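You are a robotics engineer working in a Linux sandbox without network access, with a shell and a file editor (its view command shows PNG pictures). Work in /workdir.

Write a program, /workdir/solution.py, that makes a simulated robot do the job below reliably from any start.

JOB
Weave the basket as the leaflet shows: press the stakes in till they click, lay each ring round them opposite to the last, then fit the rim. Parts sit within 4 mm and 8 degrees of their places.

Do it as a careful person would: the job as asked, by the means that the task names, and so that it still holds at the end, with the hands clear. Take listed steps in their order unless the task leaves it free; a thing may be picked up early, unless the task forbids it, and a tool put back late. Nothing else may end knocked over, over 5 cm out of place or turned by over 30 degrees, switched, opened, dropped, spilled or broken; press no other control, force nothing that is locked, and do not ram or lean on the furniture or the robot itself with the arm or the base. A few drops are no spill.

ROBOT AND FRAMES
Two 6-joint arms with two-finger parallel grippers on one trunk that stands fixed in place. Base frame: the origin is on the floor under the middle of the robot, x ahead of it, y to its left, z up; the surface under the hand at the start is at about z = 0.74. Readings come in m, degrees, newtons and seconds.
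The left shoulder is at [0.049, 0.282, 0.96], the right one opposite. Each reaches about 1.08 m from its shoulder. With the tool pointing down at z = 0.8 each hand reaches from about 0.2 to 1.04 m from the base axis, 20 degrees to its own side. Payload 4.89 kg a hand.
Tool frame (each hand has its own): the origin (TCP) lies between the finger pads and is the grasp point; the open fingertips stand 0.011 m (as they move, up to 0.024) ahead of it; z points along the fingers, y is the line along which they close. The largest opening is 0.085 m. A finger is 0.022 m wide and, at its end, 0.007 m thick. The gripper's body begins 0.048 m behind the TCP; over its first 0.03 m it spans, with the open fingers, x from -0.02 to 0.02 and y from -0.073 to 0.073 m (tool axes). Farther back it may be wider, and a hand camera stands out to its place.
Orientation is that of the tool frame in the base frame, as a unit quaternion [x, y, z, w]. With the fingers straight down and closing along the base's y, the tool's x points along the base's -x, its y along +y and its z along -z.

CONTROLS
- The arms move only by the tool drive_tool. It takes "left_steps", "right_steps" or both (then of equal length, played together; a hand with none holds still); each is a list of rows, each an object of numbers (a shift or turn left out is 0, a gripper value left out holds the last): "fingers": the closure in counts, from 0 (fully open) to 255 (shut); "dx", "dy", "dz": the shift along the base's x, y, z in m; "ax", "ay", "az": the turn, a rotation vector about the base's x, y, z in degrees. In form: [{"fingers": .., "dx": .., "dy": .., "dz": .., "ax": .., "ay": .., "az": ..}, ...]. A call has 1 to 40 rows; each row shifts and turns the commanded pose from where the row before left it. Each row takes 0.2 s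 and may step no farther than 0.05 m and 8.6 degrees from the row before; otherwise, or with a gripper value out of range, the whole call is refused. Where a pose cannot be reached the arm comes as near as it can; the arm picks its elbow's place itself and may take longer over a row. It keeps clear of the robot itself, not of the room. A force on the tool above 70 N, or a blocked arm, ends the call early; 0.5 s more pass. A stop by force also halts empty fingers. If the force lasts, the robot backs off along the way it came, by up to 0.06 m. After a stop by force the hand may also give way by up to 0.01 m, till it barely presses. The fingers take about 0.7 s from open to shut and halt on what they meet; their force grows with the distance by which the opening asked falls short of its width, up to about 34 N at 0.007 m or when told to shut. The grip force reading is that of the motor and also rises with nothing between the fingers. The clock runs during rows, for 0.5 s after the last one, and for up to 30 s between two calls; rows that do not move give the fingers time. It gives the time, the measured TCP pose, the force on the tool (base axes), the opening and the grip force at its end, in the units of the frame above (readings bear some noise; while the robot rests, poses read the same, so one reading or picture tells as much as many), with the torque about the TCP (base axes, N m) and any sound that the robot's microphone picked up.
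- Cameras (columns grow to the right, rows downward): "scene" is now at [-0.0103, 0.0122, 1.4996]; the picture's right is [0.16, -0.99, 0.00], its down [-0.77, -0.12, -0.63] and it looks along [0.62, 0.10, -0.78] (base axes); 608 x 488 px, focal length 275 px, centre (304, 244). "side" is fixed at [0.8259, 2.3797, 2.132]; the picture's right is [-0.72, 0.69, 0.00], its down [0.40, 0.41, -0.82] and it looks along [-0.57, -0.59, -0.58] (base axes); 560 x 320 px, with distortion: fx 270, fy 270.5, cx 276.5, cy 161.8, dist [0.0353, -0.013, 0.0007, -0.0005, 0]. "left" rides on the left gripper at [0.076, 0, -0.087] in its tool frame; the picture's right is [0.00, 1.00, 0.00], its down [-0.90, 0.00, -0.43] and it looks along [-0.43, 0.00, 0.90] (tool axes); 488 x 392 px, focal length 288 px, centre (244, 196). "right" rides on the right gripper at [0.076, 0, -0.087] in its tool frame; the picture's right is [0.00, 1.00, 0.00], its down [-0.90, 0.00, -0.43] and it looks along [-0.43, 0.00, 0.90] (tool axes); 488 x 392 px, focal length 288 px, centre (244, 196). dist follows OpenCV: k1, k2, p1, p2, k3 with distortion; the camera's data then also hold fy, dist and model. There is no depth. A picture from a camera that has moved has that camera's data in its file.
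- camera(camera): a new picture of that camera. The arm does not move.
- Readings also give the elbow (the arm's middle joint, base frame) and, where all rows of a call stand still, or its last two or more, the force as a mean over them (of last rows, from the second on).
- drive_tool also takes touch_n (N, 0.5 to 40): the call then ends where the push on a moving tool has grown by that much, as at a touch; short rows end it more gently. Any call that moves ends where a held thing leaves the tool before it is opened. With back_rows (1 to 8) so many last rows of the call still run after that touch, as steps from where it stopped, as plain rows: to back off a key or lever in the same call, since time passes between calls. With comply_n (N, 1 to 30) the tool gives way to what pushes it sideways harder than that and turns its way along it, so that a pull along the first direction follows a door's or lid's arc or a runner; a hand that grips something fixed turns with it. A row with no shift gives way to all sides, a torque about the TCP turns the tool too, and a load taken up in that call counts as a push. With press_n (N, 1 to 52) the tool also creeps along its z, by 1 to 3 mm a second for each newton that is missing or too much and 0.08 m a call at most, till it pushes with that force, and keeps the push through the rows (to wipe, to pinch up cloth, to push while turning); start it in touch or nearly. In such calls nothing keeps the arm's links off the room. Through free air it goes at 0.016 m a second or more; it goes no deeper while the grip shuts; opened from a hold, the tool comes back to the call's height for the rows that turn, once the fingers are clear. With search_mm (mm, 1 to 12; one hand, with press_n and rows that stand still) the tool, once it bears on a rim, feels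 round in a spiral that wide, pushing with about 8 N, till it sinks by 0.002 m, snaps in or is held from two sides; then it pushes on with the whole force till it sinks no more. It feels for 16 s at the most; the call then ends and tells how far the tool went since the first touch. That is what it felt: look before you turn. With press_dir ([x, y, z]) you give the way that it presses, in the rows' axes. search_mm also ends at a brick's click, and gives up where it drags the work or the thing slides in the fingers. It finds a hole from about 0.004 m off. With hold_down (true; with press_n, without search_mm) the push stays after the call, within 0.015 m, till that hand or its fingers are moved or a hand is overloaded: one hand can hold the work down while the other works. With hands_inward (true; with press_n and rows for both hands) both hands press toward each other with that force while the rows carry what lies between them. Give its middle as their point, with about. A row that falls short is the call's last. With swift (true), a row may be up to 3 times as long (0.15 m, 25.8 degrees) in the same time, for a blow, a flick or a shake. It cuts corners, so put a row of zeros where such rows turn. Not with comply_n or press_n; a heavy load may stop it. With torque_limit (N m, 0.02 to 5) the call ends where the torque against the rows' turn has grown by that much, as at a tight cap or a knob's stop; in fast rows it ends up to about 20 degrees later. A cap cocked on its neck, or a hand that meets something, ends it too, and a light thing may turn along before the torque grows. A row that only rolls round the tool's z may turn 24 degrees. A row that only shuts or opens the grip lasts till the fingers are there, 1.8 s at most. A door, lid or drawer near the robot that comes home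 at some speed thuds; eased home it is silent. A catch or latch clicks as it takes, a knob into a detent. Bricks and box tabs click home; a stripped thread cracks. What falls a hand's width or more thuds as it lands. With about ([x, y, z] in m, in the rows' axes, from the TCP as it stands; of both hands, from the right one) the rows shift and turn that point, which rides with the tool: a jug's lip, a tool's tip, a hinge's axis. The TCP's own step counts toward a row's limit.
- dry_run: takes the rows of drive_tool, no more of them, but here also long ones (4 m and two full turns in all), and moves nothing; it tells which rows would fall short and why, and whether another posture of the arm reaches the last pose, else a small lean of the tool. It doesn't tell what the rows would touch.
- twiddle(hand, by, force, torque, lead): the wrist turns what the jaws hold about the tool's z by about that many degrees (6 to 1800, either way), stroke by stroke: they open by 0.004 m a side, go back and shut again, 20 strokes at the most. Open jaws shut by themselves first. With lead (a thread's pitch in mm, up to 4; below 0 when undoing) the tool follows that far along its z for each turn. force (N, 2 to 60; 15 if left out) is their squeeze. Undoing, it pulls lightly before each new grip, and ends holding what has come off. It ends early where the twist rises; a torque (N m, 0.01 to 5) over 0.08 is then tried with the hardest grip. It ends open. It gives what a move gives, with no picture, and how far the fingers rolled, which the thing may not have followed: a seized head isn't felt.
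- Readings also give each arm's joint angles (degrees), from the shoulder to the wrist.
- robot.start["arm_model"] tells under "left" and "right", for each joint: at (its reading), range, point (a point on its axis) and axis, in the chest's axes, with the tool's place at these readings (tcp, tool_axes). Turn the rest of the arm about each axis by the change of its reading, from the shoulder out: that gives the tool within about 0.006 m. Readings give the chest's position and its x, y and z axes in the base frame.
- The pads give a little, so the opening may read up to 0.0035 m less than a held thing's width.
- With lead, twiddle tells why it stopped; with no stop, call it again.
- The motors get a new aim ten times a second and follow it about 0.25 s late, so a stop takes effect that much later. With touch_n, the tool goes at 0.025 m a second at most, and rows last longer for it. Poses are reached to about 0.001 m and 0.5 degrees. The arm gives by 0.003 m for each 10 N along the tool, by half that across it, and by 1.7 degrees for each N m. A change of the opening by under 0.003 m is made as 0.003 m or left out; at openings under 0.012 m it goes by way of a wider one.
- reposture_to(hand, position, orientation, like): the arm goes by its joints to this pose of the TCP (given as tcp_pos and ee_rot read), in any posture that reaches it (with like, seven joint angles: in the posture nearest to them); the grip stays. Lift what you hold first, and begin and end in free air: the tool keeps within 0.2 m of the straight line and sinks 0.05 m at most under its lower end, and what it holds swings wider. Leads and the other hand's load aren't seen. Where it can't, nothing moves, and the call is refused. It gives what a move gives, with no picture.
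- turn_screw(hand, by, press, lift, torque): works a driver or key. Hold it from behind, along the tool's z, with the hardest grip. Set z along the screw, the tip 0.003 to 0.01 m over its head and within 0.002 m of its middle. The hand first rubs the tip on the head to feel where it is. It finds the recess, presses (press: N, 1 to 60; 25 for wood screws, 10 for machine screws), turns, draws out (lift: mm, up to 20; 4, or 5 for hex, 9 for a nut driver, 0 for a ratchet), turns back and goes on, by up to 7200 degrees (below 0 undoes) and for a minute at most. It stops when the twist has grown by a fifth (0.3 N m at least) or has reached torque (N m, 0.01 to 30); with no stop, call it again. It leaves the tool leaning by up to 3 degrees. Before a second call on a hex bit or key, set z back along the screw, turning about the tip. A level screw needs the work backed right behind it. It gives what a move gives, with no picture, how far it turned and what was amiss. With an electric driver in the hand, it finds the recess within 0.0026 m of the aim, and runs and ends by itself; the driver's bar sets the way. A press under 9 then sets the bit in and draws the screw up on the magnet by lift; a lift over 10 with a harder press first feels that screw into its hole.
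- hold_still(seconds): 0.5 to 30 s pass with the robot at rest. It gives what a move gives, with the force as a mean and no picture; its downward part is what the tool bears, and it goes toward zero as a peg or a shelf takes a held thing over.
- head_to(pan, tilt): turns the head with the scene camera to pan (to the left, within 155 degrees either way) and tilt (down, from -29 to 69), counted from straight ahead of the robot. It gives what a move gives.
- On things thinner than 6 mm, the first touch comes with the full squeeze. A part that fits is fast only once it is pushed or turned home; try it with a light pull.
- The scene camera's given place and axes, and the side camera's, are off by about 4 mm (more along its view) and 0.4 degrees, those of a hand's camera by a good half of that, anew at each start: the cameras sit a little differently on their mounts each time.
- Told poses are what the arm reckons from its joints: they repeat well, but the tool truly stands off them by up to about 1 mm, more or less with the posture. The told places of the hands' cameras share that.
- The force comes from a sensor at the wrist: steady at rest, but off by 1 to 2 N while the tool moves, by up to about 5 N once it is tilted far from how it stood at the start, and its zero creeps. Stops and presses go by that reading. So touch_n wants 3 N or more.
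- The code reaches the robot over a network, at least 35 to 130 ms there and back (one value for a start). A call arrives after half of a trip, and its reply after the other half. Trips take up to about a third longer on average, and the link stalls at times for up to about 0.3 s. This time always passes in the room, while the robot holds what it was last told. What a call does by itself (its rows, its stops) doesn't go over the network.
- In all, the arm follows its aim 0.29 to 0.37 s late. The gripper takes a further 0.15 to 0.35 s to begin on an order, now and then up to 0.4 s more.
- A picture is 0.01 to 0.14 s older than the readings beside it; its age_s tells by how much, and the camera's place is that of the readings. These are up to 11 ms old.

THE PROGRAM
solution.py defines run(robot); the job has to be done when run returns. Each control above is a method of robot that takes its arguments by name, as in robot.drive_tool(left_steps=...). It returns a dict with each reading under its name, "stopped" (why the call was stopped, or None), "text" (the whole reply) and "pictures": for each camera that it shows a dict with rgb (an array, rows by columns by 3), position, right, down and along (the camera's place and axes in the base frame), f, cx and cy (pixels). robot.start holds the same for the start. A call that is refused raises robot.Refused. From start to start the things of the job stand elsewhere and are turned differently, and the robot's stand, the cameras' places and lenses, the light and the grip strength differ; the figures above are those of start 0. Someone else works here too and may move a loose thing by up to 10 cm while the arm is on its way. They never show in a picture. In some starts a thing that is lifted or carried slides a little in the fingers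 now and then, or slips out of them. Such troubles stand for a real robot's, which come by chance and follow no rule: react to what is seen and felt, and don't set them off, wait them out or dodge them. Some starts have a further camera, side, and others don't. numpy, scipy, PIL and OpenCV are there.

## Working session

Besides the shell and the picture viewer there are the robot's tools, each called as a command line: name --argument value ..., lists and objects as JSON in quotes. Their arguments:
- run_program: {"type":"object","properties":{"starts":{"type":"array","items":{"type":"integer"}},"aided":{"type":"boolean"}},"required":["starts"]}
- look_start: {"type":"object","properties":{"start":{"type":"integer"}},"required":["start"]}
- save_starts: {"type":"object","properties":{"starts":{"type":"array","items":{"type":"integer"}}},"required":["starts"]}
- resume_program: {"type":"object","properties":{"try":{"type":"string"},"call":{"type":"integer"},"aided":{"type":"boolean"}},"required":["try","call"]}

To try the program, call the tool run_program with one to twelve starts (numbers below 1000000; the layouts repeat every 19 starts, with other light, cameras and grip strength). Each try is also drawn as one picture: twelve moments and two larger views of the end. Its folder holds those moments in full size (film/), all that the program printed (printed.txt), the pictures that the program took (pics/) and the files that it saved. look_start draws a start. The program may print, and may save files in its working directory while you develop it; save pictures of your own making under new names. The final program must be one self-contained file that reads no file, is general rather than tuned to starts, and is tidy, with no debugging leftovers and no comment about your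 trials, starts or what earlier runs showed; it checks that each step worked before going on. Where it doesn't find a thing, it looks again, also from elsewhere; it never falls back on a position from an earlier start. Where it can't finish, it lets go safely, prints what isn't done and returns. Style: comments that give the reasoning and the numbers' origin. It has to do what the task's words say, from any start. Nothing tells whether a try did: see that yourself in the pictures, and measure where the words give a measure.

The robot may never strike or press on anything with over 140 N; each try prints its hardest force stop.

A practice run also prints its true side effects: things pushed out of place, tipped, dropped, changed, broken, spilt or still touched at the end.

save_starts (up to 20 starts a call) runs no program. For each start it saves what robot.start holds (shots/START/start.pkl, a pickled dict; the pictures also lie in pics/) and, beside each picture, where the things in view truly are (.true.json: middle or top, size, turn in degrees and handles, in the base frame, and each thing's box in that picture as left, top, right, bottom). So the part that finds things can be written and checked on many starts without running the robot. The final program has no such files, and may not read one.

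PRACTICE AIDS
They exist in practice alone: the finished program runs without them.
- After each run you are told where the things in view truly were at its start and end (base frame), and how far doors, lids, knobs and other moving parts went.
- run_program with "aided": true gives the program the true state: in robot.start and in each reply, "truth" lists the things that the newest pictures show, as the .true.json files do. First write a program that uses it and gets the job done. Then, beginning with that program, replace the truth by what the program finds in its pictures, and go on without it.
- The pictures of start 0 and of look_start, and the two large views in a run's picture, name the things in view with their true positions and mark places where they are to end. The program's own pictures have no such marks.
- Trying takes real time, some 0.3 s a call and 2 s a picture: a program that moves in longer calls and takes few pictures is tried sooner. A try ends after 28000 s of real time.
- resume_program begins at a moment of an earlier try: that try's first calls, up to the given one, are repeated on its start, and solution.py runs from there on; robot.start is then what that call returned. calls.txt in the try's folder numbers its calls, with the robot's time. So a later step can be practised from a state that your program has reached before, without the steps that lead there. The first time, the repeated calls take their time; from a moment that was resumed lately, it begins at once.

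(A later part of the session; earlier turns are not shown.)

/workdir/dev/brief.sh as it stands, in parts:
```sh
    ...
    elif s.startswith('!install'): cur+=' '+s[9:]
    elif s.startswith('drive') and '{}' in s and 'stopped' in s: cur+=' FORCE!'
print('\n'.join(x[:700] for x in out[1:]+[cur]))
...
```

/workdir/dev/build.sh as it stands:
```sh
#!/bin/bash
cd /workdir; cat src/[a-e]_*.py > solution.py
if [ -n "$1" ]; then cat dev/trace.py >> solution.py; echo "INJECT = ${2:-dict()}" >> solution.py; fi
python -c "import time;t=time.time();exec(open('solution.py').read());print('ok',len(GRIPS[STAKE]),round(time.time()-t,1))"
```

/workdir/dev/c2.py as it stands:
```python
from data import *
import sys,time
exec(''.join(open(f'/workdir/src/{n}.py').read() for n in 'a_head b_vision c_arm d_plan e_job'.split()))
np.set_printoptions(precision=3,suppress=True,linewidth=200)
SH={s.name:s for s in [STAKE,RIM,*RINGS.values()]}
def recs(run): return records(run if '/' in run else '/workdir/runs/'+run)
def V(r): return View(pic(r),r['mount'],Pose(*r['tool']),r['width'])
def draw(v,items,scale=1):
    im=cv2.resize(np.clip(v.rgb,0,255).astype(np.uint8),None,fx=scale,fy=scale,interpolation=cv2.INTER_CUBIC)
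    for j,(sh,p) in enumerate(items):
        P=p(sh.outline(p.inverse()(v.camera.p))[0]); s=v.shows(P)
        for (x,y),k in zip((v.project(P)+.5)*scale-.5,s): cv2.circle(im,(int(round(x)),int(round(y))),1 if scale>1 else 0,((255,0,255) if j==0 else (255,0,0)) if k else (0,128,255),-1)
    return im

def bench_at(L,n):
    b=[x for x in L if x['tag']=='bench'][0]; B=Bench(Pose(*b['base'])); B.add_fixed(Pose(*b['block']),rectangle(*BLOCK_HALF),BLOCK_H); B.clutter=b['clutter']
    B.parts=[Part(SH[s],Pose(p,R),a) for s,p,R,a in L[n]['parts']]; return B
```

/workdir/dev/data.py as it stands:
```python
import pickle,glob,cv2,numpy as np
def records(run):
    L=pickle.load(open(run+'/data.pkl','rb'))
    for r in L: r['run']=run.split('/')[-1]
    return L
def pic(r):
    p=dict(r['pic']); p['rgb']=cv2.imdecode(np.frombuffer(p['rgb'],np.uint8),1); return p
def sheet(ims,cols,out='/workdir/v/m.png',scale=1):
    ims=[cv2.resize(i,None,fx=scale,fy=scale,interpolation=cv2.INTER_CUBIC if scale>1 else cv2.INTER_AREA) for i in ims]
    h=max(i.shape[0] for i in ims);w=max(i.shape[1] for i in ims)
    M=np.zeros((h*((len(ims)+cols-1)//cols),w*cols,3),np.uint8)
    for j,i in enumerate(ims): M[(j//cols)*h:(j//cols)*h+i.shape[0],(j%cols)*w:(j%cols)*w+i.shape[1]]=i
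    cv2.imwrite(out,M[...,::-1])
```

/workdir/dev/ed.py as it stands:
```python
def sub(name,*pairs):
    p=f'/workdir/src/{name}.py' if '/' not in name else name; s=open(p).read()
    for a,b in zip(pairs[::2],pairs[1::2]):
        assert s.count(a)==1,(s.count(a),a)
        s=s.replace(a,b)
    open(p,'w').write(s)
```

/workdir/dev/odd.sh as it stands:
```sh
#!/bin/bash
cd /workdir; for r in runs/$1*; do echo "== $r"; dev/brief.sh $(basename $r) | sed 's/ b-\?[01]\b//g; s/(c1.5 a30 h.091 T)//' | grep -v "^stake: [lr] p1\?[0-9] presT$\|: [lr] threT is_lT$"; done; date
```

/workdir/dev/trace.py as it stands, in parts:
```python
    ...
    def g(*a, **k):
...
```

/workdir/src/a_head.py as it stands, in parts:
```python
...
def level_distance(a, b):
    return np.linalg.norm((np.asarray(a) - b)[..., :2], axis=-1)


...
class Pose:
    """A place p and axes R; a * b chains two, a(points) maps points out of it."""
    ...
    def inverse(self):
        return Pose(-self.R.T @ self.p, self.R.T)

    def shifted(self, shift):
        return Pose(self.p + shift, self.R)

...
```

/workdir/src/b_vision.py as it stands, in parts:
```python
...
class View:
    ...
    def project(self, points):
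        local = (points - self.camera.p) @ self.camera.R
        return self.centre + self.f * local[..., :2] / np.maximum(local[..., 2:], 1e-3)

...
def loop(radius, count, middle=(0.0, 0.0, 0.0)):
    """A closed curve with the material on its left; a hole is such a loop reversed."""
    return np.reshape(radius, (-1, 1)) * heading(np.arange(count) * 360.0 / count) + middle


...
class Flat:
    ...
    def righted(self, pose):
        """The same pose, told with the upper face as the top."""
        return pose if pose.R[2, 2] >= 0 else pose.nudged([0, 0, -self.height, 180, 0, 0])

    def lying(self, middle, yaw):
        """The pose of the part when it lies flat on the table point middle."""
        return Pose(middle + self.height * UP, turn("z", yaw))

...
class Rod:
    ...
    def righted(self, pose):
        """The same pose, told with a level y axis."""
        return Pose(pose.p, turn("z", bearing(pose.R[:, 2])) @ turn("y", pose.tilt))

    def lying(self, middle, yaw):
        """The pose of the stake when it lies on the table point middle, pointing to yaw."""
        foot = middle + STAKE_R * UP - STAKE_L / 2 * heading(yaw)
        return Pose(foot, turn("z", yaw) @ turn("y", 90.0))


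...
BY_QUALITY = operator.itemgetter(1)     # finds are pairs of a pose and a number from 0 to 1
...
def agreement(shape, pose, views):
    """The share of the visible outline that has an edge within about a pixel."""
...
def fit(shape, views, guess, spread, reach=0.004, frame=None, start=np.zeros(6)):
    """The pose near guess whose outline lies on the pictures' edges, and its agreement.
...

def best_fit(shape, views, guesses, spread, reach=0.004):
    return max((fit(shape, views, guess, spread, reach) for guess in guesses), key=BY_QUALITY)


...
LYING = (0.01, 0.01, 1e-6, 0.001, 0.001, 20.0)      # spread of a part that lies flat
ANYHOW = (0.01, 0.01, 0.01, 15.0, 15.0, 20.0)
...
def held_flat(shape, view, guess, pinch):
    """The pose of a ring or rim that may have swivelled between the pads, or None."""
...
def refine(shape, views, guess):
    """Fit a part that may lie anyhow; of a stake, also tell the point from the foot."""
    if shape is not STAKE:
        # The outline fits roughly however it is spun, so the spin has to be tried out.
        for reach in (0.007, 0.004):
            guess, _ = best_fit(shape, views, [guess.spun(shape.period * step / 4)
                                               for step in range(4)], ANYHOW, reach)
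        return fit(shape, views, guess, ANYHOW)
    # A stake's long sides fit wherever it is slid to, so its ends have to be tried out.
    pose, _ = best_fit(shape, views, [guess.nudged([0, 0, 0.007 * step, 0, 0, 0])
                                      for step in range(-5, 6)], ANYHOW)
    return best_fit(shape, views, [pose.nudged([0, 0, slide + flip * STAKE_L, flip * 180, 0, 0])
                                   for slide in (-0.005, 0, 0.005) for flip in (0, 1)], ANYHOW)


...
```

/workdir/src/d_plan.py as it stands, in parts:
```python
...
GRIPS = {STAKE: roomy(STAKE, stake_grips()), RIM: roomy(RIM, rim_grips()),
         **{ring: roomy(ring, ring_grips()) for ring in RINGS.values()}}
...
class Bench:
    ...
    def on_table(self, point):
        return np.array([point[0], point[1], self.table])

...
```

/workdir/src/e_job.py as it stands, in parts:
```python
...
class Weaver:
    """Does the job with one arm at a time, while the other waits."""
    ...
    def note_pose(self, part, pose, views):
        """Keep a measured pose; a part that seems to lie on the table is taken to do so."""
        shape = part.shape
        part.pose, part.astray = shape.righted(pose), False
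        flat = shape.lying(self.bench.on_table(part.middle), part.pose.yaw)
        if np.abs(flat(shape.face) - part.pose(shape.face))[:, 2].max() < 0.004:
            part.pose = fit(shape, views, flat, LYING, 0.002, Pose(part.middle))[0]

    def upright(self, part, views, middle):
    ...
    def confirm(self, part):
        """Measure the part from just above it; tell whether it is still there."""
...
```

View /workdir/runs/015_start16/film.png

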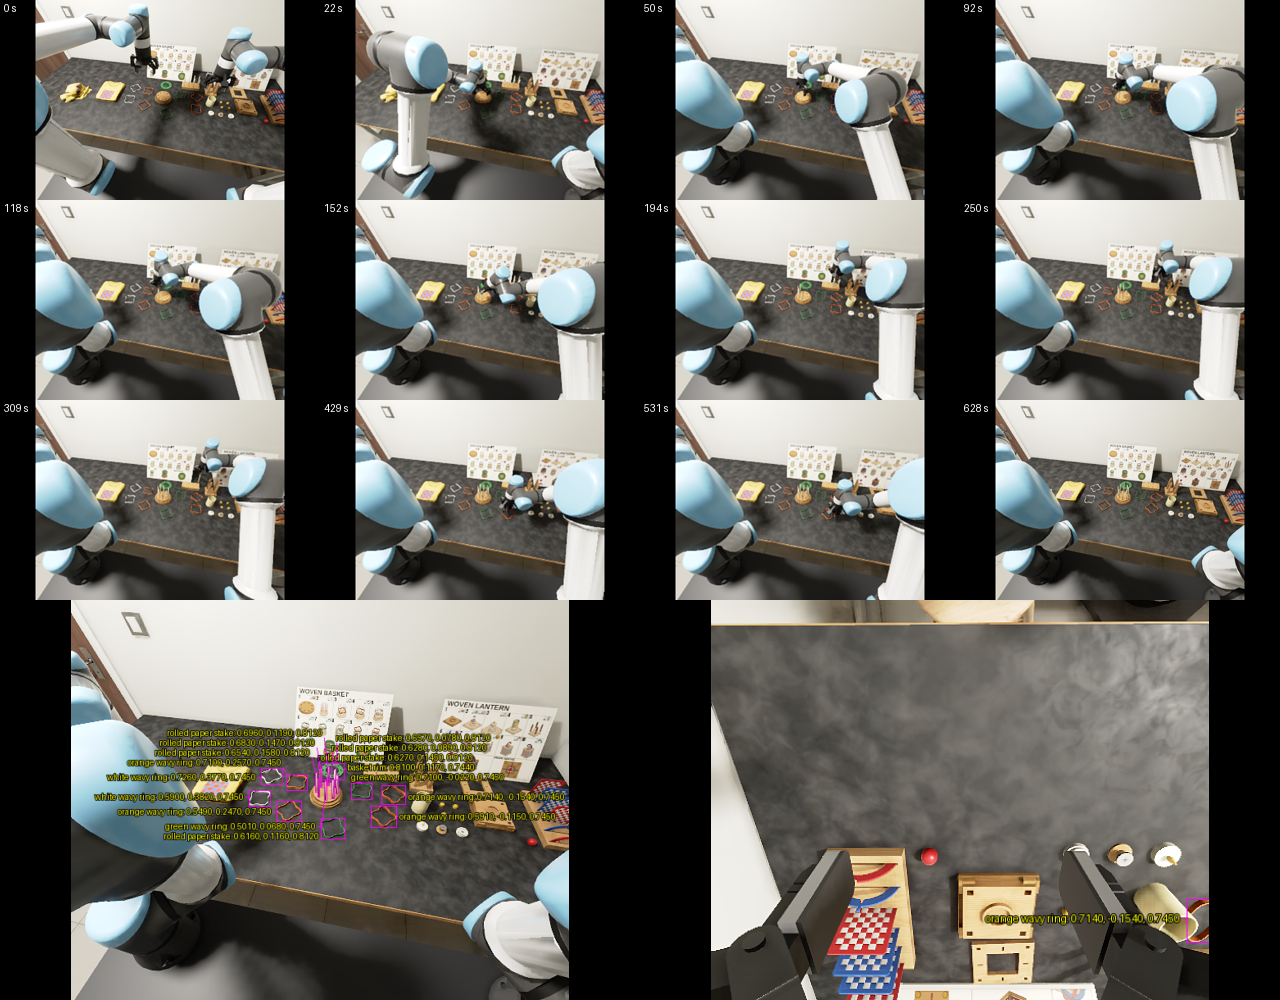

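```bash
cd /workdir/dev && cat t_conf.py; cat > t_c2.py <<'E'
from c2 import *
import re
ims=[]
for a in sys.argv[1:]:
    run,n=a.split(':'); L=recs(run); n=int(n); v=V(L[n])
    s,p,R,_=min(L[n]['parts'],key=lambda x:level_distance(x[1],v.tool.p)); sh=SH[s]; g=Pose(p,R)
    A=refine(sh,[v],g); B=fit(sh,[v],fit(sh,[v],g,LYING,.007)[0],LYING)
    print(run,n,g.p,[(x.p,round(x.tilt,1),round(float(q),2)) for x,q in (A,B)])
    x,y=np.int32(np.clip(v.project(g.p),[130,110],[358,282]))*2
    for it in ([],[(sh,A[0])],[(sh,B[0])]): ims.append(draw(v,it,2)[y-220:y+220,x-260:x+260])
sheet(ims,3,scale=.9)
E
grep -A1 ">confirm" ../runs/015_start16/log.txt | grep look | head -3; python t_c2.py 015_start9:26 015_start16:28
```

```text
from c2 import *
import re
ims=[]
for run in sys.argv[1:]:
    L=recs(run); T=open(f'../runs/{run}/log.txt').read().split('\n'); ok=[]
    for i,l in enumerate(T):
        if '>confirm' in l:
            n=int(T[i+1].split()[-1]); res='True' in T[i+2]; name=l.split('<')[1].split(' [')[0]; mid=np.array(l.split('[')[1].split(']')[0].split(),float)
            sh=SH[name]; r=L[n]; v=V(r); P=min([Pose(p,R) for s,p,R,a in r['parts'] if s==name],key=lambda p:np.linalg.norm(p(sh.face.mean(0))-mid))
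            p,q=refine(sh,[v],P); p2,q2=fit(sh,[v],P,(.003,.003,.002,2,2,3),.003)
            if not res:
                print(run,n,name,r['cam'],f'refine {q:.2f} d{1000*(p.p-P.p)} narrow {q2:.2f} d{1000*(p2.p-P.p)} col',has_its_colour(sh,p2,[v]),np.median(v.colours(p2(sh.face)),0)); ims.append(draw(v,[(sh,p2)]))
            else: ok.append(round(q,2))
    print(sorted(map(float,ok)))
if ims: sheet(ims,4,scale=.8)
      look 28
      look 30
      look 32
015_start9 26 [ 0.542 -0.213  0.749] [(array([ 0.543, -0.213,  0.744]), 1.0, 0.78), (array([ 0.542, -0.213,  0.749]), 0.0, 0.95)]
015_start16 28 [ 0.59  -0.147  0.75 ] [(array([ 0.591, -0.148,  0.747]), 3.6, 0.78), (array([ 0.59 , -0.147,  0.75 ]), 0.0, 0.96)]
```

View /workdir/v/m.png

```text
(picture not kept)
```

```bash
cd /workdir && PYTHONPATH=dev python - <<'E'
from ed import *
sub('b_vision','''        for reach in (0.007, 0.004):
            guess, _ = best_fit(shape, views, [guess.spun(shape.period * step / 4)
                                               for step in range(4)], ANYHOW, reach)
        return fit(shape, views, guess, ANYHOW)
''','''        best = fit(shape, views, guess, ANYHOW, 0.002)
        for reach in (0.007, 0.004):
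            spun = [best[0].spun(shape.period * step / 4) for step in range(4)]
            best = max(best, best_fit(shape, views, spun, ANYHOW, reach), key=BY_QUALITY)
        return best
''')
sub('e_job','''        """Keep a measured pose; a part that seems to lie on the table is taken to do so."""
        shape = part.shape
        part.pose, part.astray = shape.righted(pose), False
        flat = shape.lying(self.bench.on_table(part.middle), part.pose.yaw)
        if np.abs(flat(shape.face) - part.pose(shape.face))[:, 2].max() < 0.004:
            part.pose = fit(shape, views, flat, LYING, 0.002, Pose(part.middle))[0]
''','''        """Keep a measured pose; a part that may well lie flat on the table is taken to do so.

        A shadow along its foot can draw a free fit down by 5 mm."""
        shape = part.shape
        part.pose, part.astray = shape.righted(pose), False
        flat = shape.lying(self.bench.on_table(part.middle), part.pose.yaw)
        rise = (part.pose(shape.face) - flat(shape.face))[:, 2].max()
        flat, quality = max((fit(shape, views, flat, LYING, reach, Pose(part.middle))
                             for reach in (0.002, 0.005)), key=BY_QUALITY)
        if rise < 0.004 or quality > agreement(shape, pose, views):
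            part.pose = flat
''')
E
cd dev && cat > t_conf.py <<'E'
from c2 import *
from multiprocessing import Pool
def one(run):
    L=recs(run); T=open(f'{run}/log.txt').read().split('\n'); out=[]
    for i,l in enumerate(T):
        if '>confirm' in l and 'stake' not in l and '] t0 ' in l:
            n=int(T[i+1].split()[-1]); res='True' in T[i+2]; mid=np.array(l.split('[')[1].split(']')[0].split(),float)
            w=Weaver.__new__(Weaver); w.bench=bench_at(L,n); part=min(w.bench.parts,key=lambda p:np.linalg.norm(p.middle-mid)); v=V(L[n])
            class A: look=staticmethod(lambda:v)
            w.arm=A; ok=w.confirm(part)
            out.append(f'{100*agreement(part.shape,part.pose,[v]):.0f}'+('' if ok else 'X')+('' if ok==res else '!')+(f't{part.pose.tilt:.1f}' if part.pose.tilt>.05 else ''))
    return run[-11:],' '.join(out)
for x in Pool(2).map(one,[r for a in sys.argv[1:] for r in sorted(glob.glob('../runs/'+a))]): print(*x)
E
python t_conf.py '015*' '014*' '012*'; cd ..; grep -B4 -A6 SLIPPED runs/015_start10/log.txt | cut -c1-200 | head -14
```

```text
015_start10 93 94 94 94 88 89 93 91 96 6X 92 67 93 92 93 68 68 93 95
015_start11 95 90 89 85 82 89 89 93 90
015_start12 3X 96 98 96 93 92 94 96 91 92 91 68 69 90 91 69 91
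015_start15 95 96 90 91 87 94 93 92 87
015_start16 96 66 68 65 66 63 89 69 67 70
/015_start9 95 95
/014_start2 95 87 87 86 88
/014_start3 88 95 97 87 86 97 92 93 95 89 90
/014_start4 94 96 95 96 2X 91 92 91 93 98 97 95 95 94 95t0.3
/014_start6 96 93 95 66 67 95 97 91 91 90 93 97 95 95
012_start13 85 3X 91 70 92 93 91
012_start14 
/012_start7 92 96t8.0 92 92 96 97t7.8 88 91 88 94 87
/012_start8 96 92 95 91 93 92 95 97 96 93 96
    drive t530 left {} [ 0.4305 -0.0384  0.7559] w 0.0759 [0.5, -0.1, 0.5]  
  <pick = P[0.     0.     0.0565] y-90 t0
  >thread_on <green ring [ 0.417  -0.0208  0.75  ] t0 y-9> P[0.     0.     0.0565] y-90 t0
    >lowest_way = (P[ 0.4305 -0.0384  0.9007] y-54 t180, P[0.6205 0.0014 0.9007] y-47 t180)
    SLIPPED [ 0.5496 -0.0134  0.9012]
    drive t536 left {} [ 0.5496 -0.0134  0.9012] w 0.0696 [0.0, -0.5, 0.2] stopped in row 6 (left hand): the held t thud
  !thread_on Slipped()
  drive t537 left {} [ 0.5498 -0.0135  0.9009] w 0.0852 [0.2, -0.6, -0.6]  
  >seek <green ring [0.5352 0.0035 0.8953] t0 y-95 astray> P[0.   0.   0.05] y-180 t0
    look 43
  <seek = False
--
  <pick = None
  >set_aside <orange ring [ 0.605  -0.2255  0.7467] t3 y0> P[0.   0.   0.08] y-45 t0
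```

```bash
cd /workdir && PYTHONPATH=dev python - <<'E'
from ed import *
sub('e_job','''        flat, quality = max((fit(shape, views, flat, LYING, reach, Pose(part.middle))
                             for reach in (0.002, 0.005)), key=BY_QUALITY)
''','''        # Starts 2 mm apart keep the fit from settling on the wrong side of a thin wall.
        flat, quality = best_fit(shape, views, [flat.shifted(off) for off in loop(0.002, 6)] + [flat],
                                 LYING, 0.002, Pose(part.middle))
''')
sub('b_vision','''def best_fit(shape, views, guesses, spread, reach=0.004):
    return max((fit(shape, views, guess, spread, reach) for guess in guesses), key=BY_QUALITY)''','''def best_fit(shape, views, guesses, *settings):
    return max((fit(shape, views, guess, *settings) for guess in guesses), key=BY_QUALITY)''')
E
cd dev; python t_conf.py '015*' '014*' '012*'; python t_c2.py 015_start16:30 015_start16:32
```

```text
015_start10 93 94 95 94 89 90 93 91 96 6X 92 91 93 92 93 91 91 93 95
015_start11 95 90 90 85 83 90 89 93 90
015_start12 3X 96 98 97 93 92 94 96 91 92 91 90 91 89 91 91 91
015_start15 95 96 90 91 88 94 93 92 87
015_start16 96 94 92 84 88 85 90 94 90 96
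/015_start9 95 95
/014_start2 95 87 87 86 88
/014_start3 88 95 98 87 85 97 93 93 95 89 91
/014_start4 94 96 95 96 2X 91 93 92 93 98 97 95 96 94 95t0.3
/014_start6 96 93 95 94 95 95 97 91 91 90 93 97 95 95
012_start13 85 3X 91 90 92 93 91
012_start14 
/012_start7 92 96t8.0 92 93 96 97t7.8 88 90 88 94 88
/012_start8 96 92 95 92 93 92 95 97 97 93 96
015_start16 30 [ 0.533 -0.091  0.75 ] [(array([ 0.534, -0.091,  0.745]), 4.8, 0.7), (array([ 0.532, -0.091,  0.75 ]), 0.0, 0.67)]
015_start16 32 [ 0.565 -0.04   0.75 ] [(array([ 0.566, -0.039,  0.746]), 4.3, 0.69), (array([ 0.565, -0.039,  0.75 ]), 0.0, 0.68)]
```

```bash
cd /workdir/dev && cat > t_held.py <<'E'
from c2 import *
from multiprocessing import Pool
def one(run):
    L=recs(run); T=open(f'{run}/log.txt').read().split('\n'); out=[]
    for i,l in enumerate(T):
        if '>thread_on' in l: name=l.split('<')[1].split(' [')[0]
        if '>held_flat' in l and name!='rim':
            n=int(T[i-1].split()[-1]); v=V(L[n]); sh=SH[name]; g=GRIPS[sh][0]
            p=held_flat(sh,v,v.tool*g.held,v.tool*g.pinch)
            if p is None: out.append('None'); continue
            p2,q2=best_fit(sh,[v],[p.shifted(o) for o in loop(.002,6)]+[p],(.002,.002,.002,2,2,2),.002)
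            d=(v.tool*g.held).inverse()*p
            out.append(f'{name[0]}{100*agreement(sh,p,[v]):.0f}/{100*q2:.0f}/{1000*level_distance(p.p,p2.p):.1f}'+(f't{d.tilt:.0f}' if d.tilt>2 else ''))
    return run[-7:],' '.join(out)
for x in Pool(2).map(one,[r for a in sys.argv[1:] for r in sorted(glob.glob('../runs/'+a))]): print(*x)
E
python t_held.py '015*' '014*'; cat t_laid.py | head -30
```

```text
start10 o84/84/0.0 o83/84/0.0 w92/92/0.0 g86/86/0.0 g87/87/0.0 w93/93/0.0 o89/89/0.0
start11 o84/84/0.1 o88/88/0.0 w92/92/0.0 g82/82/0.0 g85/85/0.0 w92/93/0.0 o91/91/0.1 o91/91/0.0
start12 o92/92/0.0 o90/90/0.0 w90/90/0.0 g88/88/0.1 g90/90/0.0 w89/89/0.1t3
start15 o90/90/0.0 o87/87/0.0 w85/84/0.0 g86/86/0.0 g87/87/0.0 w86/86/0.0 o92/92/0.0 o89/89/0.0
start16 
_start9 
_start2 o83/84/0.1 o85/85/0.1 w88/88/0.0
_start3 o82/83/0.1 o90/90/0.1 w91/91/0.0 g88/88/0.0 g86/86/0.0 w91/91/0.0 o93/93/0.0 o91/91/0.0
_start4 o92/92/0.0 o89/89/0.1 w89/89/0.0 g91/91/0.0 g90/90/0.0 w91/91/0.0 o93/93/0.0 o90/90/0.0
_start6 o92/92/0.0 o83/84/0.1t3 w94/94/0.0 g85/85/0.0t8 g91/91/0.1 w93/93/0.0t4 o89/89/0.0
from c2 import *
ims=[]
for run in sys.argv[1:]:
    L=recs(run); T=open(f'../runs/{run}/log.txt').read().split('\n'); B=Pose(*[x for x in L if x['tag']=='bench'][0]['base']); out=[]
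    for i,l in enumerate(T):
        if '>is_laid' in l:
            ns=[int(x.split()[-1]) for x in T[i+1:i+3] if 'look' in x]; name=l.split('<')[1].split(' [')[0]; sh=SH[name]
            z=float(l.split('P[')[1].split(']')[0].split()[2]); y=float(l.split('] y')[-1].split()[0]); W=[V(L[n]) for n in ns]
            st=[p for s,p,R,a in L[ns[0]]['parts'] if s=='stake'][0]; yb=wrap(bearing(st-B.p),45)
            P=Pose(B.p+z*UP).spun(y+yb); S=(0.002, 0.002, 0.003, 2, 2, 2)
            p,q=fit(sh,W,P,S,.003); col=has_its_colour(sh,p,W)
            # the same test for a next ring of this colour that is not there
            N=P.shifted(.01*UP).spun(45); p2,q2=fit(sh,W,N,S,.003)
            out.append(f'{name[0]}{len(W)} {q:.2f}{"" if col else " COL"} d{1000*np.linalg.norm(p.p-P.p):.1f} a{p.angle_to(P):.0f} (no:{q2:.2f} d{1000*np.linalg.norm(p2.p-N.p):.0f})')
            if len(ns)>1: ims+=[draw(v,[(sh,p)],2)[150:600,250:750] for v in W]
    print(run,'; '.join(out))
if ims: sheet(ims,4,scale=1)
```

```bash
cd /workdir; sed -i "s/and 'stopped' in s: cur/and 'stopped' in s and 'held' not in s: cur/" dev/brief.sh; dev/build.sh dev
```

```text
ok 753 1.1
```

run_program --starts '[17,18,28,29,31,35]'

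```text
start 17: the program ran to its end; ended at 667 s after 358 calls; force stops 0; side effects: none; picture: runs/016_start17/film.png
truly, at the start (base frame, m): orange wavy ring middle [0.494, 0.091, 0.745], turned -130.0 degrees; orange wavy ring middle [0.492, -0.244, 0.745], turned -21.0 degrees; white wavy ring middle [0.71, 0.283, 0.745], turned -83.0 degrees; green wavy ring middle [0.71, -0.122, 0.745], turned -52.0 degrees; green wavy ring middle [0.496, -0.072, 0.745], turned -52.0 degrees; white wavy ring middle [0.534, 0.256, 0.745], turned -62.0 degrees; orange wavy ring middle [0.702, -0.243, 0.745], turned -91.0 degrees; orange wavy ring middle [0.71, 0.158, 0.745], turned -45.0 degrees; basket rim middle [0.81, 0.018, 0.744], turned -80.0 degrees; rolled paper stake middle [0.808, -0.137, 0.802], turned 90.0 degrees; rolled paper stake middle [0.808, -0.177, 0.802], turned 90.0 degrees; rolled paper stake middle [0.808, -0.217, 0.802], turned 90.0 degrees; rolled paper stake middle [0.808, -0.257, 0.801], turned 90.0 degrees; rolled paper stake middle [0.852, -0.137, 0.802], turned 90.0 degrees; rolled paper stake middle [0.852, -0.177, 0.802], turned 90.0 degrees; rolled paper stake middle [0.852, -0.217, 0.802], turned 90.0 degrees
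truly, at the end (base frame, m): orange wavy ring middle [0.657, 0.018, 0.783], turned -135.0 degrees; orange wavy ring middle [0.655, 0.018, 0.832], turned -1.0 degrees; white wavy ring middle [0.655, 0.018, 0.822], turned -46.0 degrees; green wavy ring middle [0.656, 0.018, 0.803], turned -46.0 degrees; green wavy ring middle [0.655, 0.018, 0.813], turned -92.0 degrees; white wavy ring middle [0.657, 0.018, 0.793], turned -91.0 degrees; orange wavy ring middle [0.654, 0.018, 0.842], turned -136.0 degrees; orange wavy ring middle [0.656, 0.02, 0.773], turned -1.0 degrees; basket rim middle [0.655, 0.018, 0.851], turned -91.0 degrees; rolled paper stake middle [0.627, 0.047, 0.812], turned 134.0 degrees; rolled paper stake middle [0.656, 0.058, 0.812], turned 134.0 degrees; rolled paper stake middle [0.627, -0.01, 0.812], turned -166.0 degrees; rolled paper stake middle [0.655, -0.022, 0.812], turned 104.0 degrees; rolled paper stake middle [0.615, 0.019, 0.812], turned 164.0 degrees; rolled paper stake middle [0.684, 0.046, 0.812], turned 89.0 degrees; rolled paper stake middle [0.695, 0.018, 0.812], turned 179.0 degrees
Done: eight stakes clicked in; eight rings and the rim seen in their places.
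{'drive': 299, 'pick': 17, 'poke': 12, 'gauge': 2} cpu 17

start 18: the program ran to its end; ended at 702 s after 369 calls; force stops 0; side effects: none; picture: runs/016_start18/film.png
truly, at the start (base frame, m): orange wavy ring middle [0.489, 0.253, 0.745], turned -91.0 degrees; orange wavy ring middle [0.45, -0.147, 0.745], turned -20.0 degrees; white wavy ring middle [0.682, 0.39, 0.745], turned -84.0 degrees; green wavy ring middle [0.66, -0.022, 0.745], turned -52.0 degrees; green wavy ring middle [0.527, -0.012, 0.745], turned -90.0 degrees; white wavy ring middle [0.54, 0.382, 0.745], turned -38.0 degrees; orange wavy ring middle [0.653, -0.15, 0.745], turned -95.0 degrees; orange wavy ring middle [0.712, 0.257, 0.745], turned -35.0 degrees; basket rim middle [0.76, 0.117, 0.744], turned -80.0 degrees; rolled paper stake middle [0.758, -0.038, 0.802], turned 90.0 degrees; rolled paper stake middle [0.758, -0.078, 0.802], turned 90.0 degrees; rolled paper stake middle [0.758, -0.118, 0.802], turned 90.0 degrees; rolled paper stake middle [0.758, -0.158, 0.801], turned 90.0 degrees; rolled paper stake middle [0.802, -0.038, 0.802], turned 90.0 degrees; rolled paper stake middle [0.802, -0.077, 0.802], turned 90.0 degrees; rolled paper stake middle [0.802, -0.117, 0.802], turned 90.0 degrees
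truly, at the end (base frame, m): orange wavy ring middle [0.605, 0.118, 0.832], turned -93.0 degrees; orange wavy ring middle [0.606, 0.118, 0.773], turned -4.0 degrees; white wavy ring middle [0.605, 0.118, 0.822], turned -138.0 degrees; green wavy ring middle [0.606, 0.117, 0.813], turned -3.0 degrees; green wavy ring middle [0.606, 0.117, 0.803], turned -47.0 degrees; white wavy ring middle [0.606, 0.118, 0.793], turned -92.0 degrees; orange wavy ring middle [0.607, 0.118, 0.783], turned -138.0 degrees; orange wavy ring middle [0.605, 0.118, 0.842], turned -48.0 degrees; basket rim middle [0.605, 0.118, 0.851], turned -48.0 degrees; rolled paper stake middle [0.579, 0.147, 0.812], turned 72.0 degrees; rolled paper stake middle [0.607, 0.157, 0.812], turned 55.0 degrees; rolled paper stake middle [0.576, 0.091, 0.812], turned -168.0 degrees; rolled paper stake middle [0.603, 0.077, 0.812], turned 102.0 degrees; rolled paper stake middle [0.565, 0.12, 0.812], turned 162.0 degrees; rolled paper stake middle [0.635, 0.144, 0.812], turned 12.0 degrees; rolled paper stake middle [0.645, 0.115, 0.812], turned -168.0 degrees
SLIPPED [ 0.4794 -0.0542  0.8223] 0.0
Done: eight stakes clicked in; eight rings and the rim seen in their places.
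{'drive': 309, 'pick': 19, 'poke': 10, 'gauge': 1, 'set_aside': 1, 'seek': 2} cpu 18

start 28: the program ran to its end; ended at 685 s after 348 calls; force stops 0; side effects: none; picture: runs/016_start28/film.png
truly, at the start (base frame, m): orange wavy ring middle [0.469, 0.056, 0.745], turned -122.0 degrees; orange wavy ring middle [0.425, -0.245, 0.745], turned -15.0 degrees; white wavy ring middle [0.722, 0.284, 0.745], turned -96.0 degrees; green wavy ring middle [0.647, -0.121, 0.745], turned -51.0 degrees; green wavy ring middle [0.472, -0.101, 0.745], turned -127.0 degrees; white wavy ring middle [0.469, 0.233, 0.745], turned -55.0 degrees; orange wavy ring middle [0.669, -0.249, 0.745], turned -84.0 degrees; orange wavy ring middle [0.674, 0.155, 0.745], turned -81.0 degrees; basket rim middle [0.76, 0.018, 0.744], turned -80.0 degrees; rolled paper stake middle [0.758, -0.137, 0.802], turned 90.0 degrees; rolled paper stake middle [0.758, -0.177, 0.802], turned 90.0 degrees; rolled paper stake middle [0.758, -0.217, 0.802], turned 90.0 degrees; rolled paper stake middle [0.758, -0.257, 0.801], turned 90.0 degrees; rolled paper stake middle [0.802, -0.137, 0.802], turned 90.0 degrees; rolled paper stake middle [0.802, -0.177, 0.802], turned 90.0 degrees; rolled paper stake middle [0.802, -0.217, 0.802], turned 90.0 degrees
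truly, at the end (base frame, m): orange wavy ring middle [0.605, 0.018, 0.842], turned -135.0 degrees; orange wavy ring middle [0.605, 0.018, 0.773], turned 0.0 degrees; white wavy ring middle [0.605, 0.018, 0.822], turned -135.0 degrees; green wavy ring middle [0.605, 0.017, 0.813], turned -90.0 degrees; green wavy ring middle [0.605, 0.018, 0.803], turned -135.0 degrees; white wavy ring middle [0.606, 0.016, 0.793], turned -90.0 degrees; orange wavy ring middle [0.606, 0.018, 0.783], turned -47.0 degrees; orange wavy ring middle [0.605, 0.018, 0.832], turned -90.0 degrees; basket rim middle [0.605, 0.018, 0.851], turned -90.0 degrees; rolled paper stake middle [0.577, 0.045, 0.812], turned 135.0 degrees; rolled paper stake middle [0.605, 0.057, 0.812], turned 135.0 degrees; rolled paper stake middle [0.577, -0.011, 0.812], turned -165.0 degrees; rolled paper stake middle [0.605, -0.023, 0.812], turned 106.0 degrees; rolled paper stake middle [0.565, 0.017, 0.812], turned 166.0 degrees; rolled paper stake middle [0.633, 0.046, 0.812], turned 90.0 degrees; rolled paper stake middle [0.645, 0.018, 0.812], turned 180.0 degrees
Done: eight stakes clicked in; eight rings and the rim seen in their places.
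{'drive': 293, 'pick': 17, 'poke': 10, 'gauge': 1} cpu 17

start 29: the program ran to its end; ended at 731 s after 371 calls; force stops 0; side effects: none; picture: runs/016_start29/film.png
truly, at the start (base frame, m): orange wavy ring middle [0.437, 0.118, 0.745], turned -87.0 degrees; orange wavy ring middle [0.504, -0.256, 0.745], turned -49.0 degrees; white wavy ring middle [0.697, 0.282, 0.745], turned -82.0 degrees; green wavy ring middle [0.66, -0.122, 0.745], turned -52.0 degrees; green wavy ring middle [0.417, -0.021, 0.745], turned -99.0 degrees; white wavy ring middle [0.56, 0.285, 0.745], turned -69.0 degrees; orange wavy ring middle [0.66, -0.249, 0.745], turned -92.0 degrees; orange wavy ring middle [0.751, 0.151, 0.745], turned -103.0 degrees; basket rim middle [0.76, 0.017, 0.744], turned -80.0 degrees; rolled paper stake middle [0.758, -0.138, 0.802], turned 90.0 degrees; rolled paper stake middle [0.758, -0.178, 0.802], turned 90.0 degrees; rolled paper stake middle [0.758, -0.218, 0.802], turned 90.0 degrees; rolled paper stake middle [0.758, -0.258, 0.801], turned 90.0 degrees; rolled paper stake middle [0.802, -0.138, 0.802], turned 90.0 degrees; rolled paper stake middle [0.802, -0.177, 0.802], turned 90.0 degrees; rolled paper stake middle [0.802, -0.217, 0.802], turned 90.0 degrees
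truly, at the end (base frame, m): orange wavy ring middle [0.605, 0.018, 0.773], turned -92.0 degrees; orange wavy ring middle [0.605, 0.016, 0.832], turned -91.0 degrees; white wavy ring middle [0.604, 0.017, 0.822], turned -46.0 degrees; green wavy ring middle [0.605, 0.018, 0.813], turned -92.0 degrees; green wavy ring middle [0.606, 0.017, 0.803], turned -47.0 degrees; white wavy ring middle [0.605, 0.016, 0.793], turned -91.0 degrees; orange wavy ring middle [0.604, 0.018, 0.783], turned -136.0 degrees; orange wavy ring middle [0.605, 0.018, 0.842], turned 133.0 degrees; basket rim middle [0.604, 0.017, 0.851], turned -47.0 degrees; rolled paper stake middle [0.577, 0.046, 0.812], turned 134.0 degrees; rolled paper stake middle [0.606, 0.057, 0.812], turned 134.0 degrees; rolled paper stake middle [0.576, -0.011, 0.812], turned -166.0 degrees; rolled paper stake middle [0.604, -0.023, 0.812], turned 105.0 degrees; rolled paper stake middle [0.565, 0.018, 0.812], turned 164.0 degrees; rolled paper stake middle [0.634, 0.045, 0.812], turned 89.0 degrees; rolled paper stake middle [0.645, 0.016, 0.812], turned -166.0 degrees
SLIPPED [0.7696 0.1621 0.9021] 0.0693
Done: eight stakes clicked in; eight rings and the rim seen in their places.
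{'drive': 310, 'pick': 18, 'poke': 12, 'gauge': 2, 'seek': 1} cpu 17

start 31: the program ran to its end; ended at 647 s after 351 calls; force stops 0; side effects: none; picture: runs/016_start31/film.png
truly, at the start (base frame, m): orange wavy ring middle [0.485, 0.212, 0.745], turned -74.0 degrees; orange wavy ring middle [0.539, -0.15, 0.745], turned -51.0 degrees; white wavy ring middle [0.713, 0.385, 0.745], turned -83.0 degrees; green wavy ring middle [0.71, -0.022, 0.745], turned -52.0 degrees; green wavy ring middle [0.478, 0.046, 0.745], turned 130.0 degrees; white wavy ring middle [0.556, 0.366, 0.745], turned -67.0 degrees; orange wavy ring middle [0.689, -0.153, 0.745], turned -94.0 degrees; orange wavy ring middle [0.71, 0.257, 0.745], turned -45.0 degrees; basket rim middle [0.808, 0.117, 0.744], turned -88.0 degrees; rolled paper stake middle [0.808, -0.038, 0.802], turned 90.0 degrees; rolled paper stake middle [0.808, -0.078, 0.802], turned 90.0 degrees; rolled paper stake middle [0.808, -0.118, 0.802], turned 90.0 degrees; rolled paper stake middle [0.808, -0.158, 0.801], turned 90.0 degrees; rolled paper stake middle [0.852, -0.038, 0.802], turned 90.0 degrees; rolled paper stake middle [0.852, -0.077, 0.802], turned 90.0 degrees; rolled paper stake middle [0.852, -0.117, 0.802], turned 90.0 degrees
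truly, at the end (base frame, m): orange wavy ring middle [0.655, 0.118, 0.783], turned -46.0 degrees; orange wavy ring middle [0.655, 0.117, 0.832], turned -91.0 degrees; white wavy ring middle [0.655, 0.117, 0.822], turned -136.0 degrees; green wavy ring middle [0.656, 0.118, 0.803], turned -46.0 degrees; green wavy ring middle [0.655, 0.117, 0.813], turned 89.0 degrees; white wavy ring middle [0.656, 0.116, 0.793], turned -91.0 degrees; orange wavy ring middle [0.654, 0.118, 0.842], turned -136.0 degrees; orange wavy ring middle [0.656, 0.118, 0.773], turned -91.0 degrees; basket rim middle [0.654, 0.118, 0.851], turned -46.0 degrees; rolled paper stake middle [0.627, 0.146, 0.812], turned 74.0 degrees; rolled paper stake middle [0.655, 0.157, 0.812], turned 59.0 degrees; rolled paper stake middle [0.626, 0.09, 0.812], turned -166.0 degrees; rolled paper stake middle [0.654, 0.077, 0.812], turned 104.0 degrees; rolled paper stake middle [0.615, 0.118, 0.812], turned 164.0 degrees; rolled paper stake middle [0.684, 0.145, 0.812], turned 89.0 degrees; rolled paper stake middle [0.695, 0.117, 0.812], turned -166.0 degrees
Done: eight stakes clicked in; eight rings and the rim seen in their places.
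{'drive': 292, 'pick': 17, 'poke': 10, 'gauge': 1} cpu 17

start 35: the program ran to its end; ended at 660 s after 338 calls; force stops 0; side effects: none; picture: runs/016_start35/film.png
truly, at the start (base frame, m): orange wavy ring middle [0.549, 0.247, 0.745], turned -88.0 degrees; orange wavy ring middle [0.59, -0.148, 0.745], turned -45.0 degrees; white wavy ring middle [0.726, 0.377, 0.745], turned -90.0 degrees; green wavy ring middle [0.71, -0.022, 0.745], turned -52.0 degrees; green wavy ring middle [0.501, 0.068, 0.745], turned -107.0 degrees; white wavy ring middle [0.59, 0.382, 0.745], turned -38.0 degrees; orange wavy ring middle [0.714, -0.154, 0.745], turned -82.0 degrees; orange wavy ring middle [0.71, 0.257, 0.745], turned -45.0 degrees; basket rim middle [0.81, 0.117, 0.744], turned -80.0 degrees; rolled paper stake middle [0.808, -0.038, 0.802], turned 90.0 degrees; rolled paper stake middle [0.808, -0.078, 0.802], turned 90.0 degrees; rolled paper stake middle [0.808, -0.118, 0.802], turned 90.0 degrees; rolled paper stake middle [0.808, -0.158, 0.801], turned 90.0 degrees; rolled paper stake middle [0.852, -0.038, 0.802], turned 90.0 degrees; rolled paper stake middle [0.852, -0.077, 0.802], turned 90.0 degrees; rolled paper stake middle [0.852, -0.117, 0.802], turned 90.0 degrees
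truly, at the end (base frame, m): orange wavy ring middle [0.655, 0.117, 0.832], turned -92.0 degrees; orange wavy ring middle [0.656, 0.118, 0.773], turned -2.0 degrees; white wavy ring middle [0.655, 0.117, 0.822], turned -137.0 degrees; green wavy ring middle [0.656, 0.117, 0.803], turned -47.0 degrees; green wavy ring middle [0.655, 0.117, 0.813], turned -2.0 degrees; white wavy ring middle [0.656, 0.118, 0.793], turned -91.0 degrees; orange wavy ring middle [0.656, 0.117, 0.783], turned -136.0 degrees; orange wavy ring middle [0.656, 0.118, 0.842], turned -47.0 degrees; basket rim middle [0.656, 0.117, 0.851], turned -92.0 degrees; rolled paper stake middle [0.627, 0.146, 0.812], turned 73.0 degrees; rolled paper stake middle [0.656, 0.157, 0.812], turned 59.0 degrees; rolled paper stake middle [0.626, 0.09, 0.812], turned -167.0 degrees; rolled paper stake middle [0.654, 0.077, 0.812], turned 104.0 degrees; rolled paper stake middle [0.615, 0.118, 0.812], turned 163.0 degrees; rolled paper stake middle [0.684, 0.145, 0.812], turned 88.0 degrees; rolled paper stake middle [0.695, 0.116, 0.812], turned 163.0 degrees
Done: eight stakes clicked in; eight rings and the rim seen in their places.
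{'drive': 283, 'pick': 17, 'poke': 10, 'gauge': 1} cpu 16
```

```bash
cd /workdir; cp -r src /tmp/src_016; dev/odd.sh 016 | cut -c1-420; ls runs/016_start18/pics | tail -3; ls v | head -40
```

```text
== runs/016_start17
stake: r p0 p0 GT p12 presT
stake: r p0 p0 GT p11 presT
== runs/016_start18
stake: r b-2 p12 presT
stake: r p0 p0 GT p11 presT
orange ring: r b-3 threT is_lT
rim: l threF aside @[.515 -.039 .747] t0 y0 l SLIP[.479 -.054 .822] @[.515 -.039 .747] t0 y0 l threT is_lT
== runs/016_start28
stake: r p0 p0 GT p11 presT
== runs/016_start29
stake: r p-1 p-1 GT p11 presT
stake: r p2 p0 GT p11 presT
orange ring: l SLIP[.769 .162 .902] @[.757 .156 .749] t0 y-17 l threT is_lT
== runs/016_start31
stake: r p0 p0 GT p11 presT
== runs/016_start35
stake: r p1 p0 GT p11 presT
stake: r b-2 p11 presT
stake: r b-2 p11 presT
orange ring: l b-2 threT is_lT
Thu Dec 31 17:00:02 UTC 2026
408_left.png
415_left.json
415_left.png
m.png
m0.png
m12.png
m18.png
m6.png
z.png
```

View /workdir/runs/016_start18/film.png

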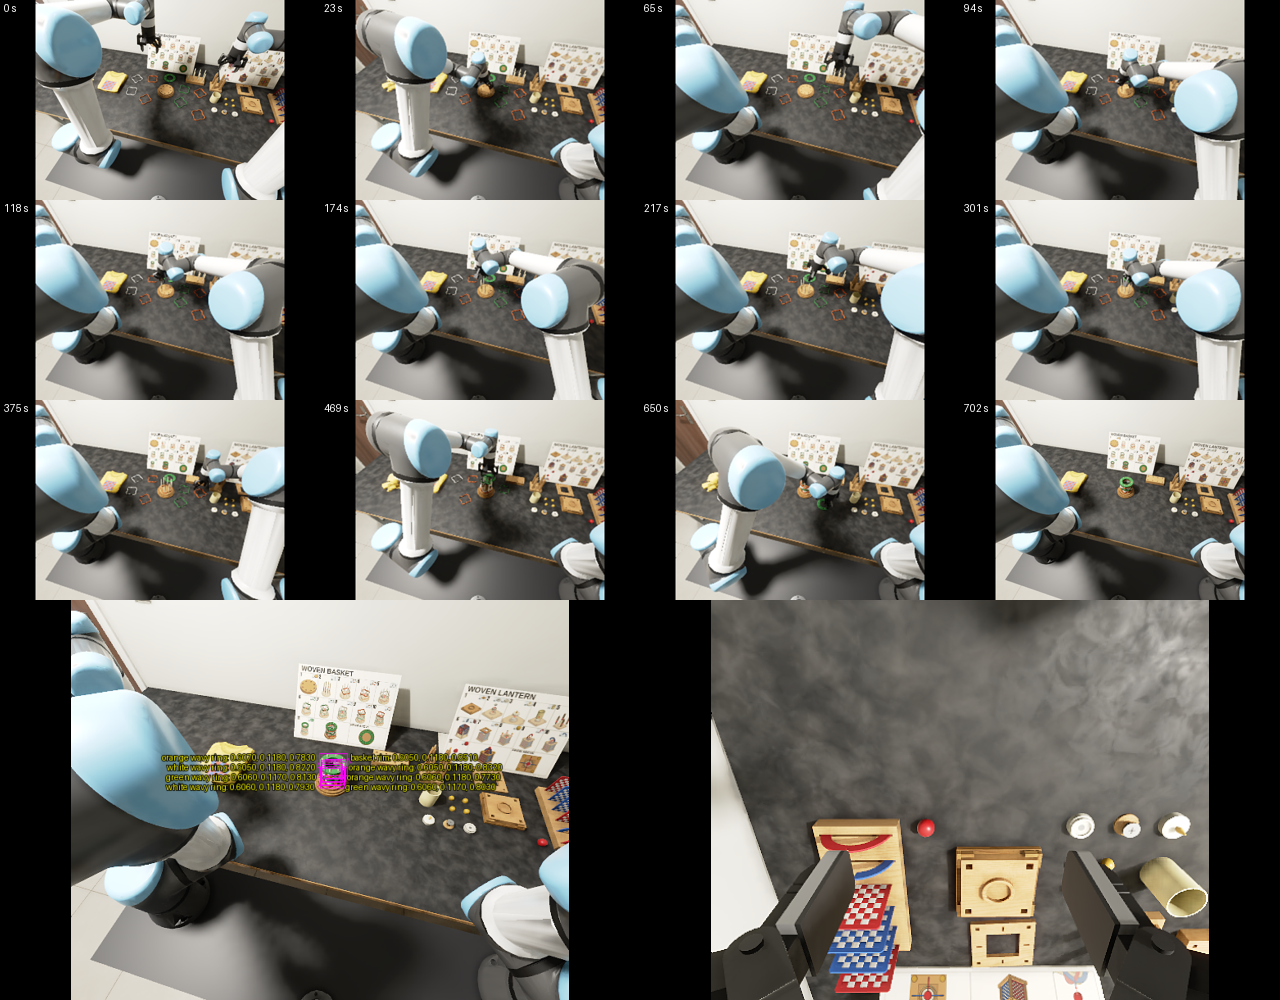

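```bash
cd /workdir && grep -A24 ">install <rim" runs/016_start18/log.txt | cut -c1-200
```

```text
>install <rim [0.7594 0.116  0.7473] t0 y-35> P[0.    0.    0.088] y0 t0
  >pick <rim [0.7594 0.116  0.7473] t0 y-35> P[0.    0.    0.088] y0 t0
    >plan = (left, G(pinch[0.     0.     0.0207] w0.0216 c0.0 a0 h-0.003 True), P[0.7266 0.095  0.765 ] y-57 t180, P[0.    0.    0.088] y-135 t0)
    >confirm <rim [0.7594 0.116  0.7473] t0 y-35>
      look 52
    <confirm = True
    >plan = (left, G(pinch[0.     0.     0.0207] w0.0216 c0.0 a0 h-0.003 True), P[0.7272 0.0964 0.765 ] y-57 t180, P[0.    0.    0.088] y-135 t0)
    drive t622 left {'touch_n': 4} [0.7269 0.0968 0.7644] w 0.0359 [-0.1, 0.4, 1.1]  
    drive t626 left {} [0.7277 0.0966 0.7646] w 0.0215 [-0.3, -0.5, 0.8]  
  <pick = P[0.    0.    0.088] y-135 t0
  >thread_on <rim [0.76   0.1174 0.7473] t0 y-35> P[0.    0.    0.088] y-135 t0
    >lowest_way = (P[0.7277 0.0966 0.9097] y-57 t180, P[0.5878 0.0823 0.9097] y-26 t180)
    look 53
    >held_flat = None
  <thread_on = False
  >set_aside <rim [0.76   0.1174 0.7473] t0 y-35> P[0.    0.    0.088] y0 t0
    >plan = (left, G(pinch[0.     0.     0.0207] w0.0216 c0.0 a0 h-0.003 True), P[ 0.4789 -0.0539  0.765 ] y-68 t180, P[0.    0.    0.088] y-135 t0)
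    >lowest_way = (P[0.5885 0.082  0.9449] y-26 t180, P[ 0.4789 -0.054   0.9449] y-67 t180)
    drive t641 left {'touch_n': 4} [ 0.4795 -0.0541  0.7666] w 0.0215 [-1.3, -0.7, 0.7] stopped in row 9 (left hand): the force  
    drive t642 left {} [ 0.4794 -0.054   0.7664] w 0.0359 [-0.7, -0.4, 0.3]  
  <set_aside = None
  >seek <rim [ 0.5156 -0.039   0.7495] t0 y-180 astray> P[0.    0.    0.088] y0 t0
    look 54
  <seek = False
  >pick <rim [ 0.5157 -0.039   0.7473] t0 y0> P[0.    0.    0.088] y0 t0
```

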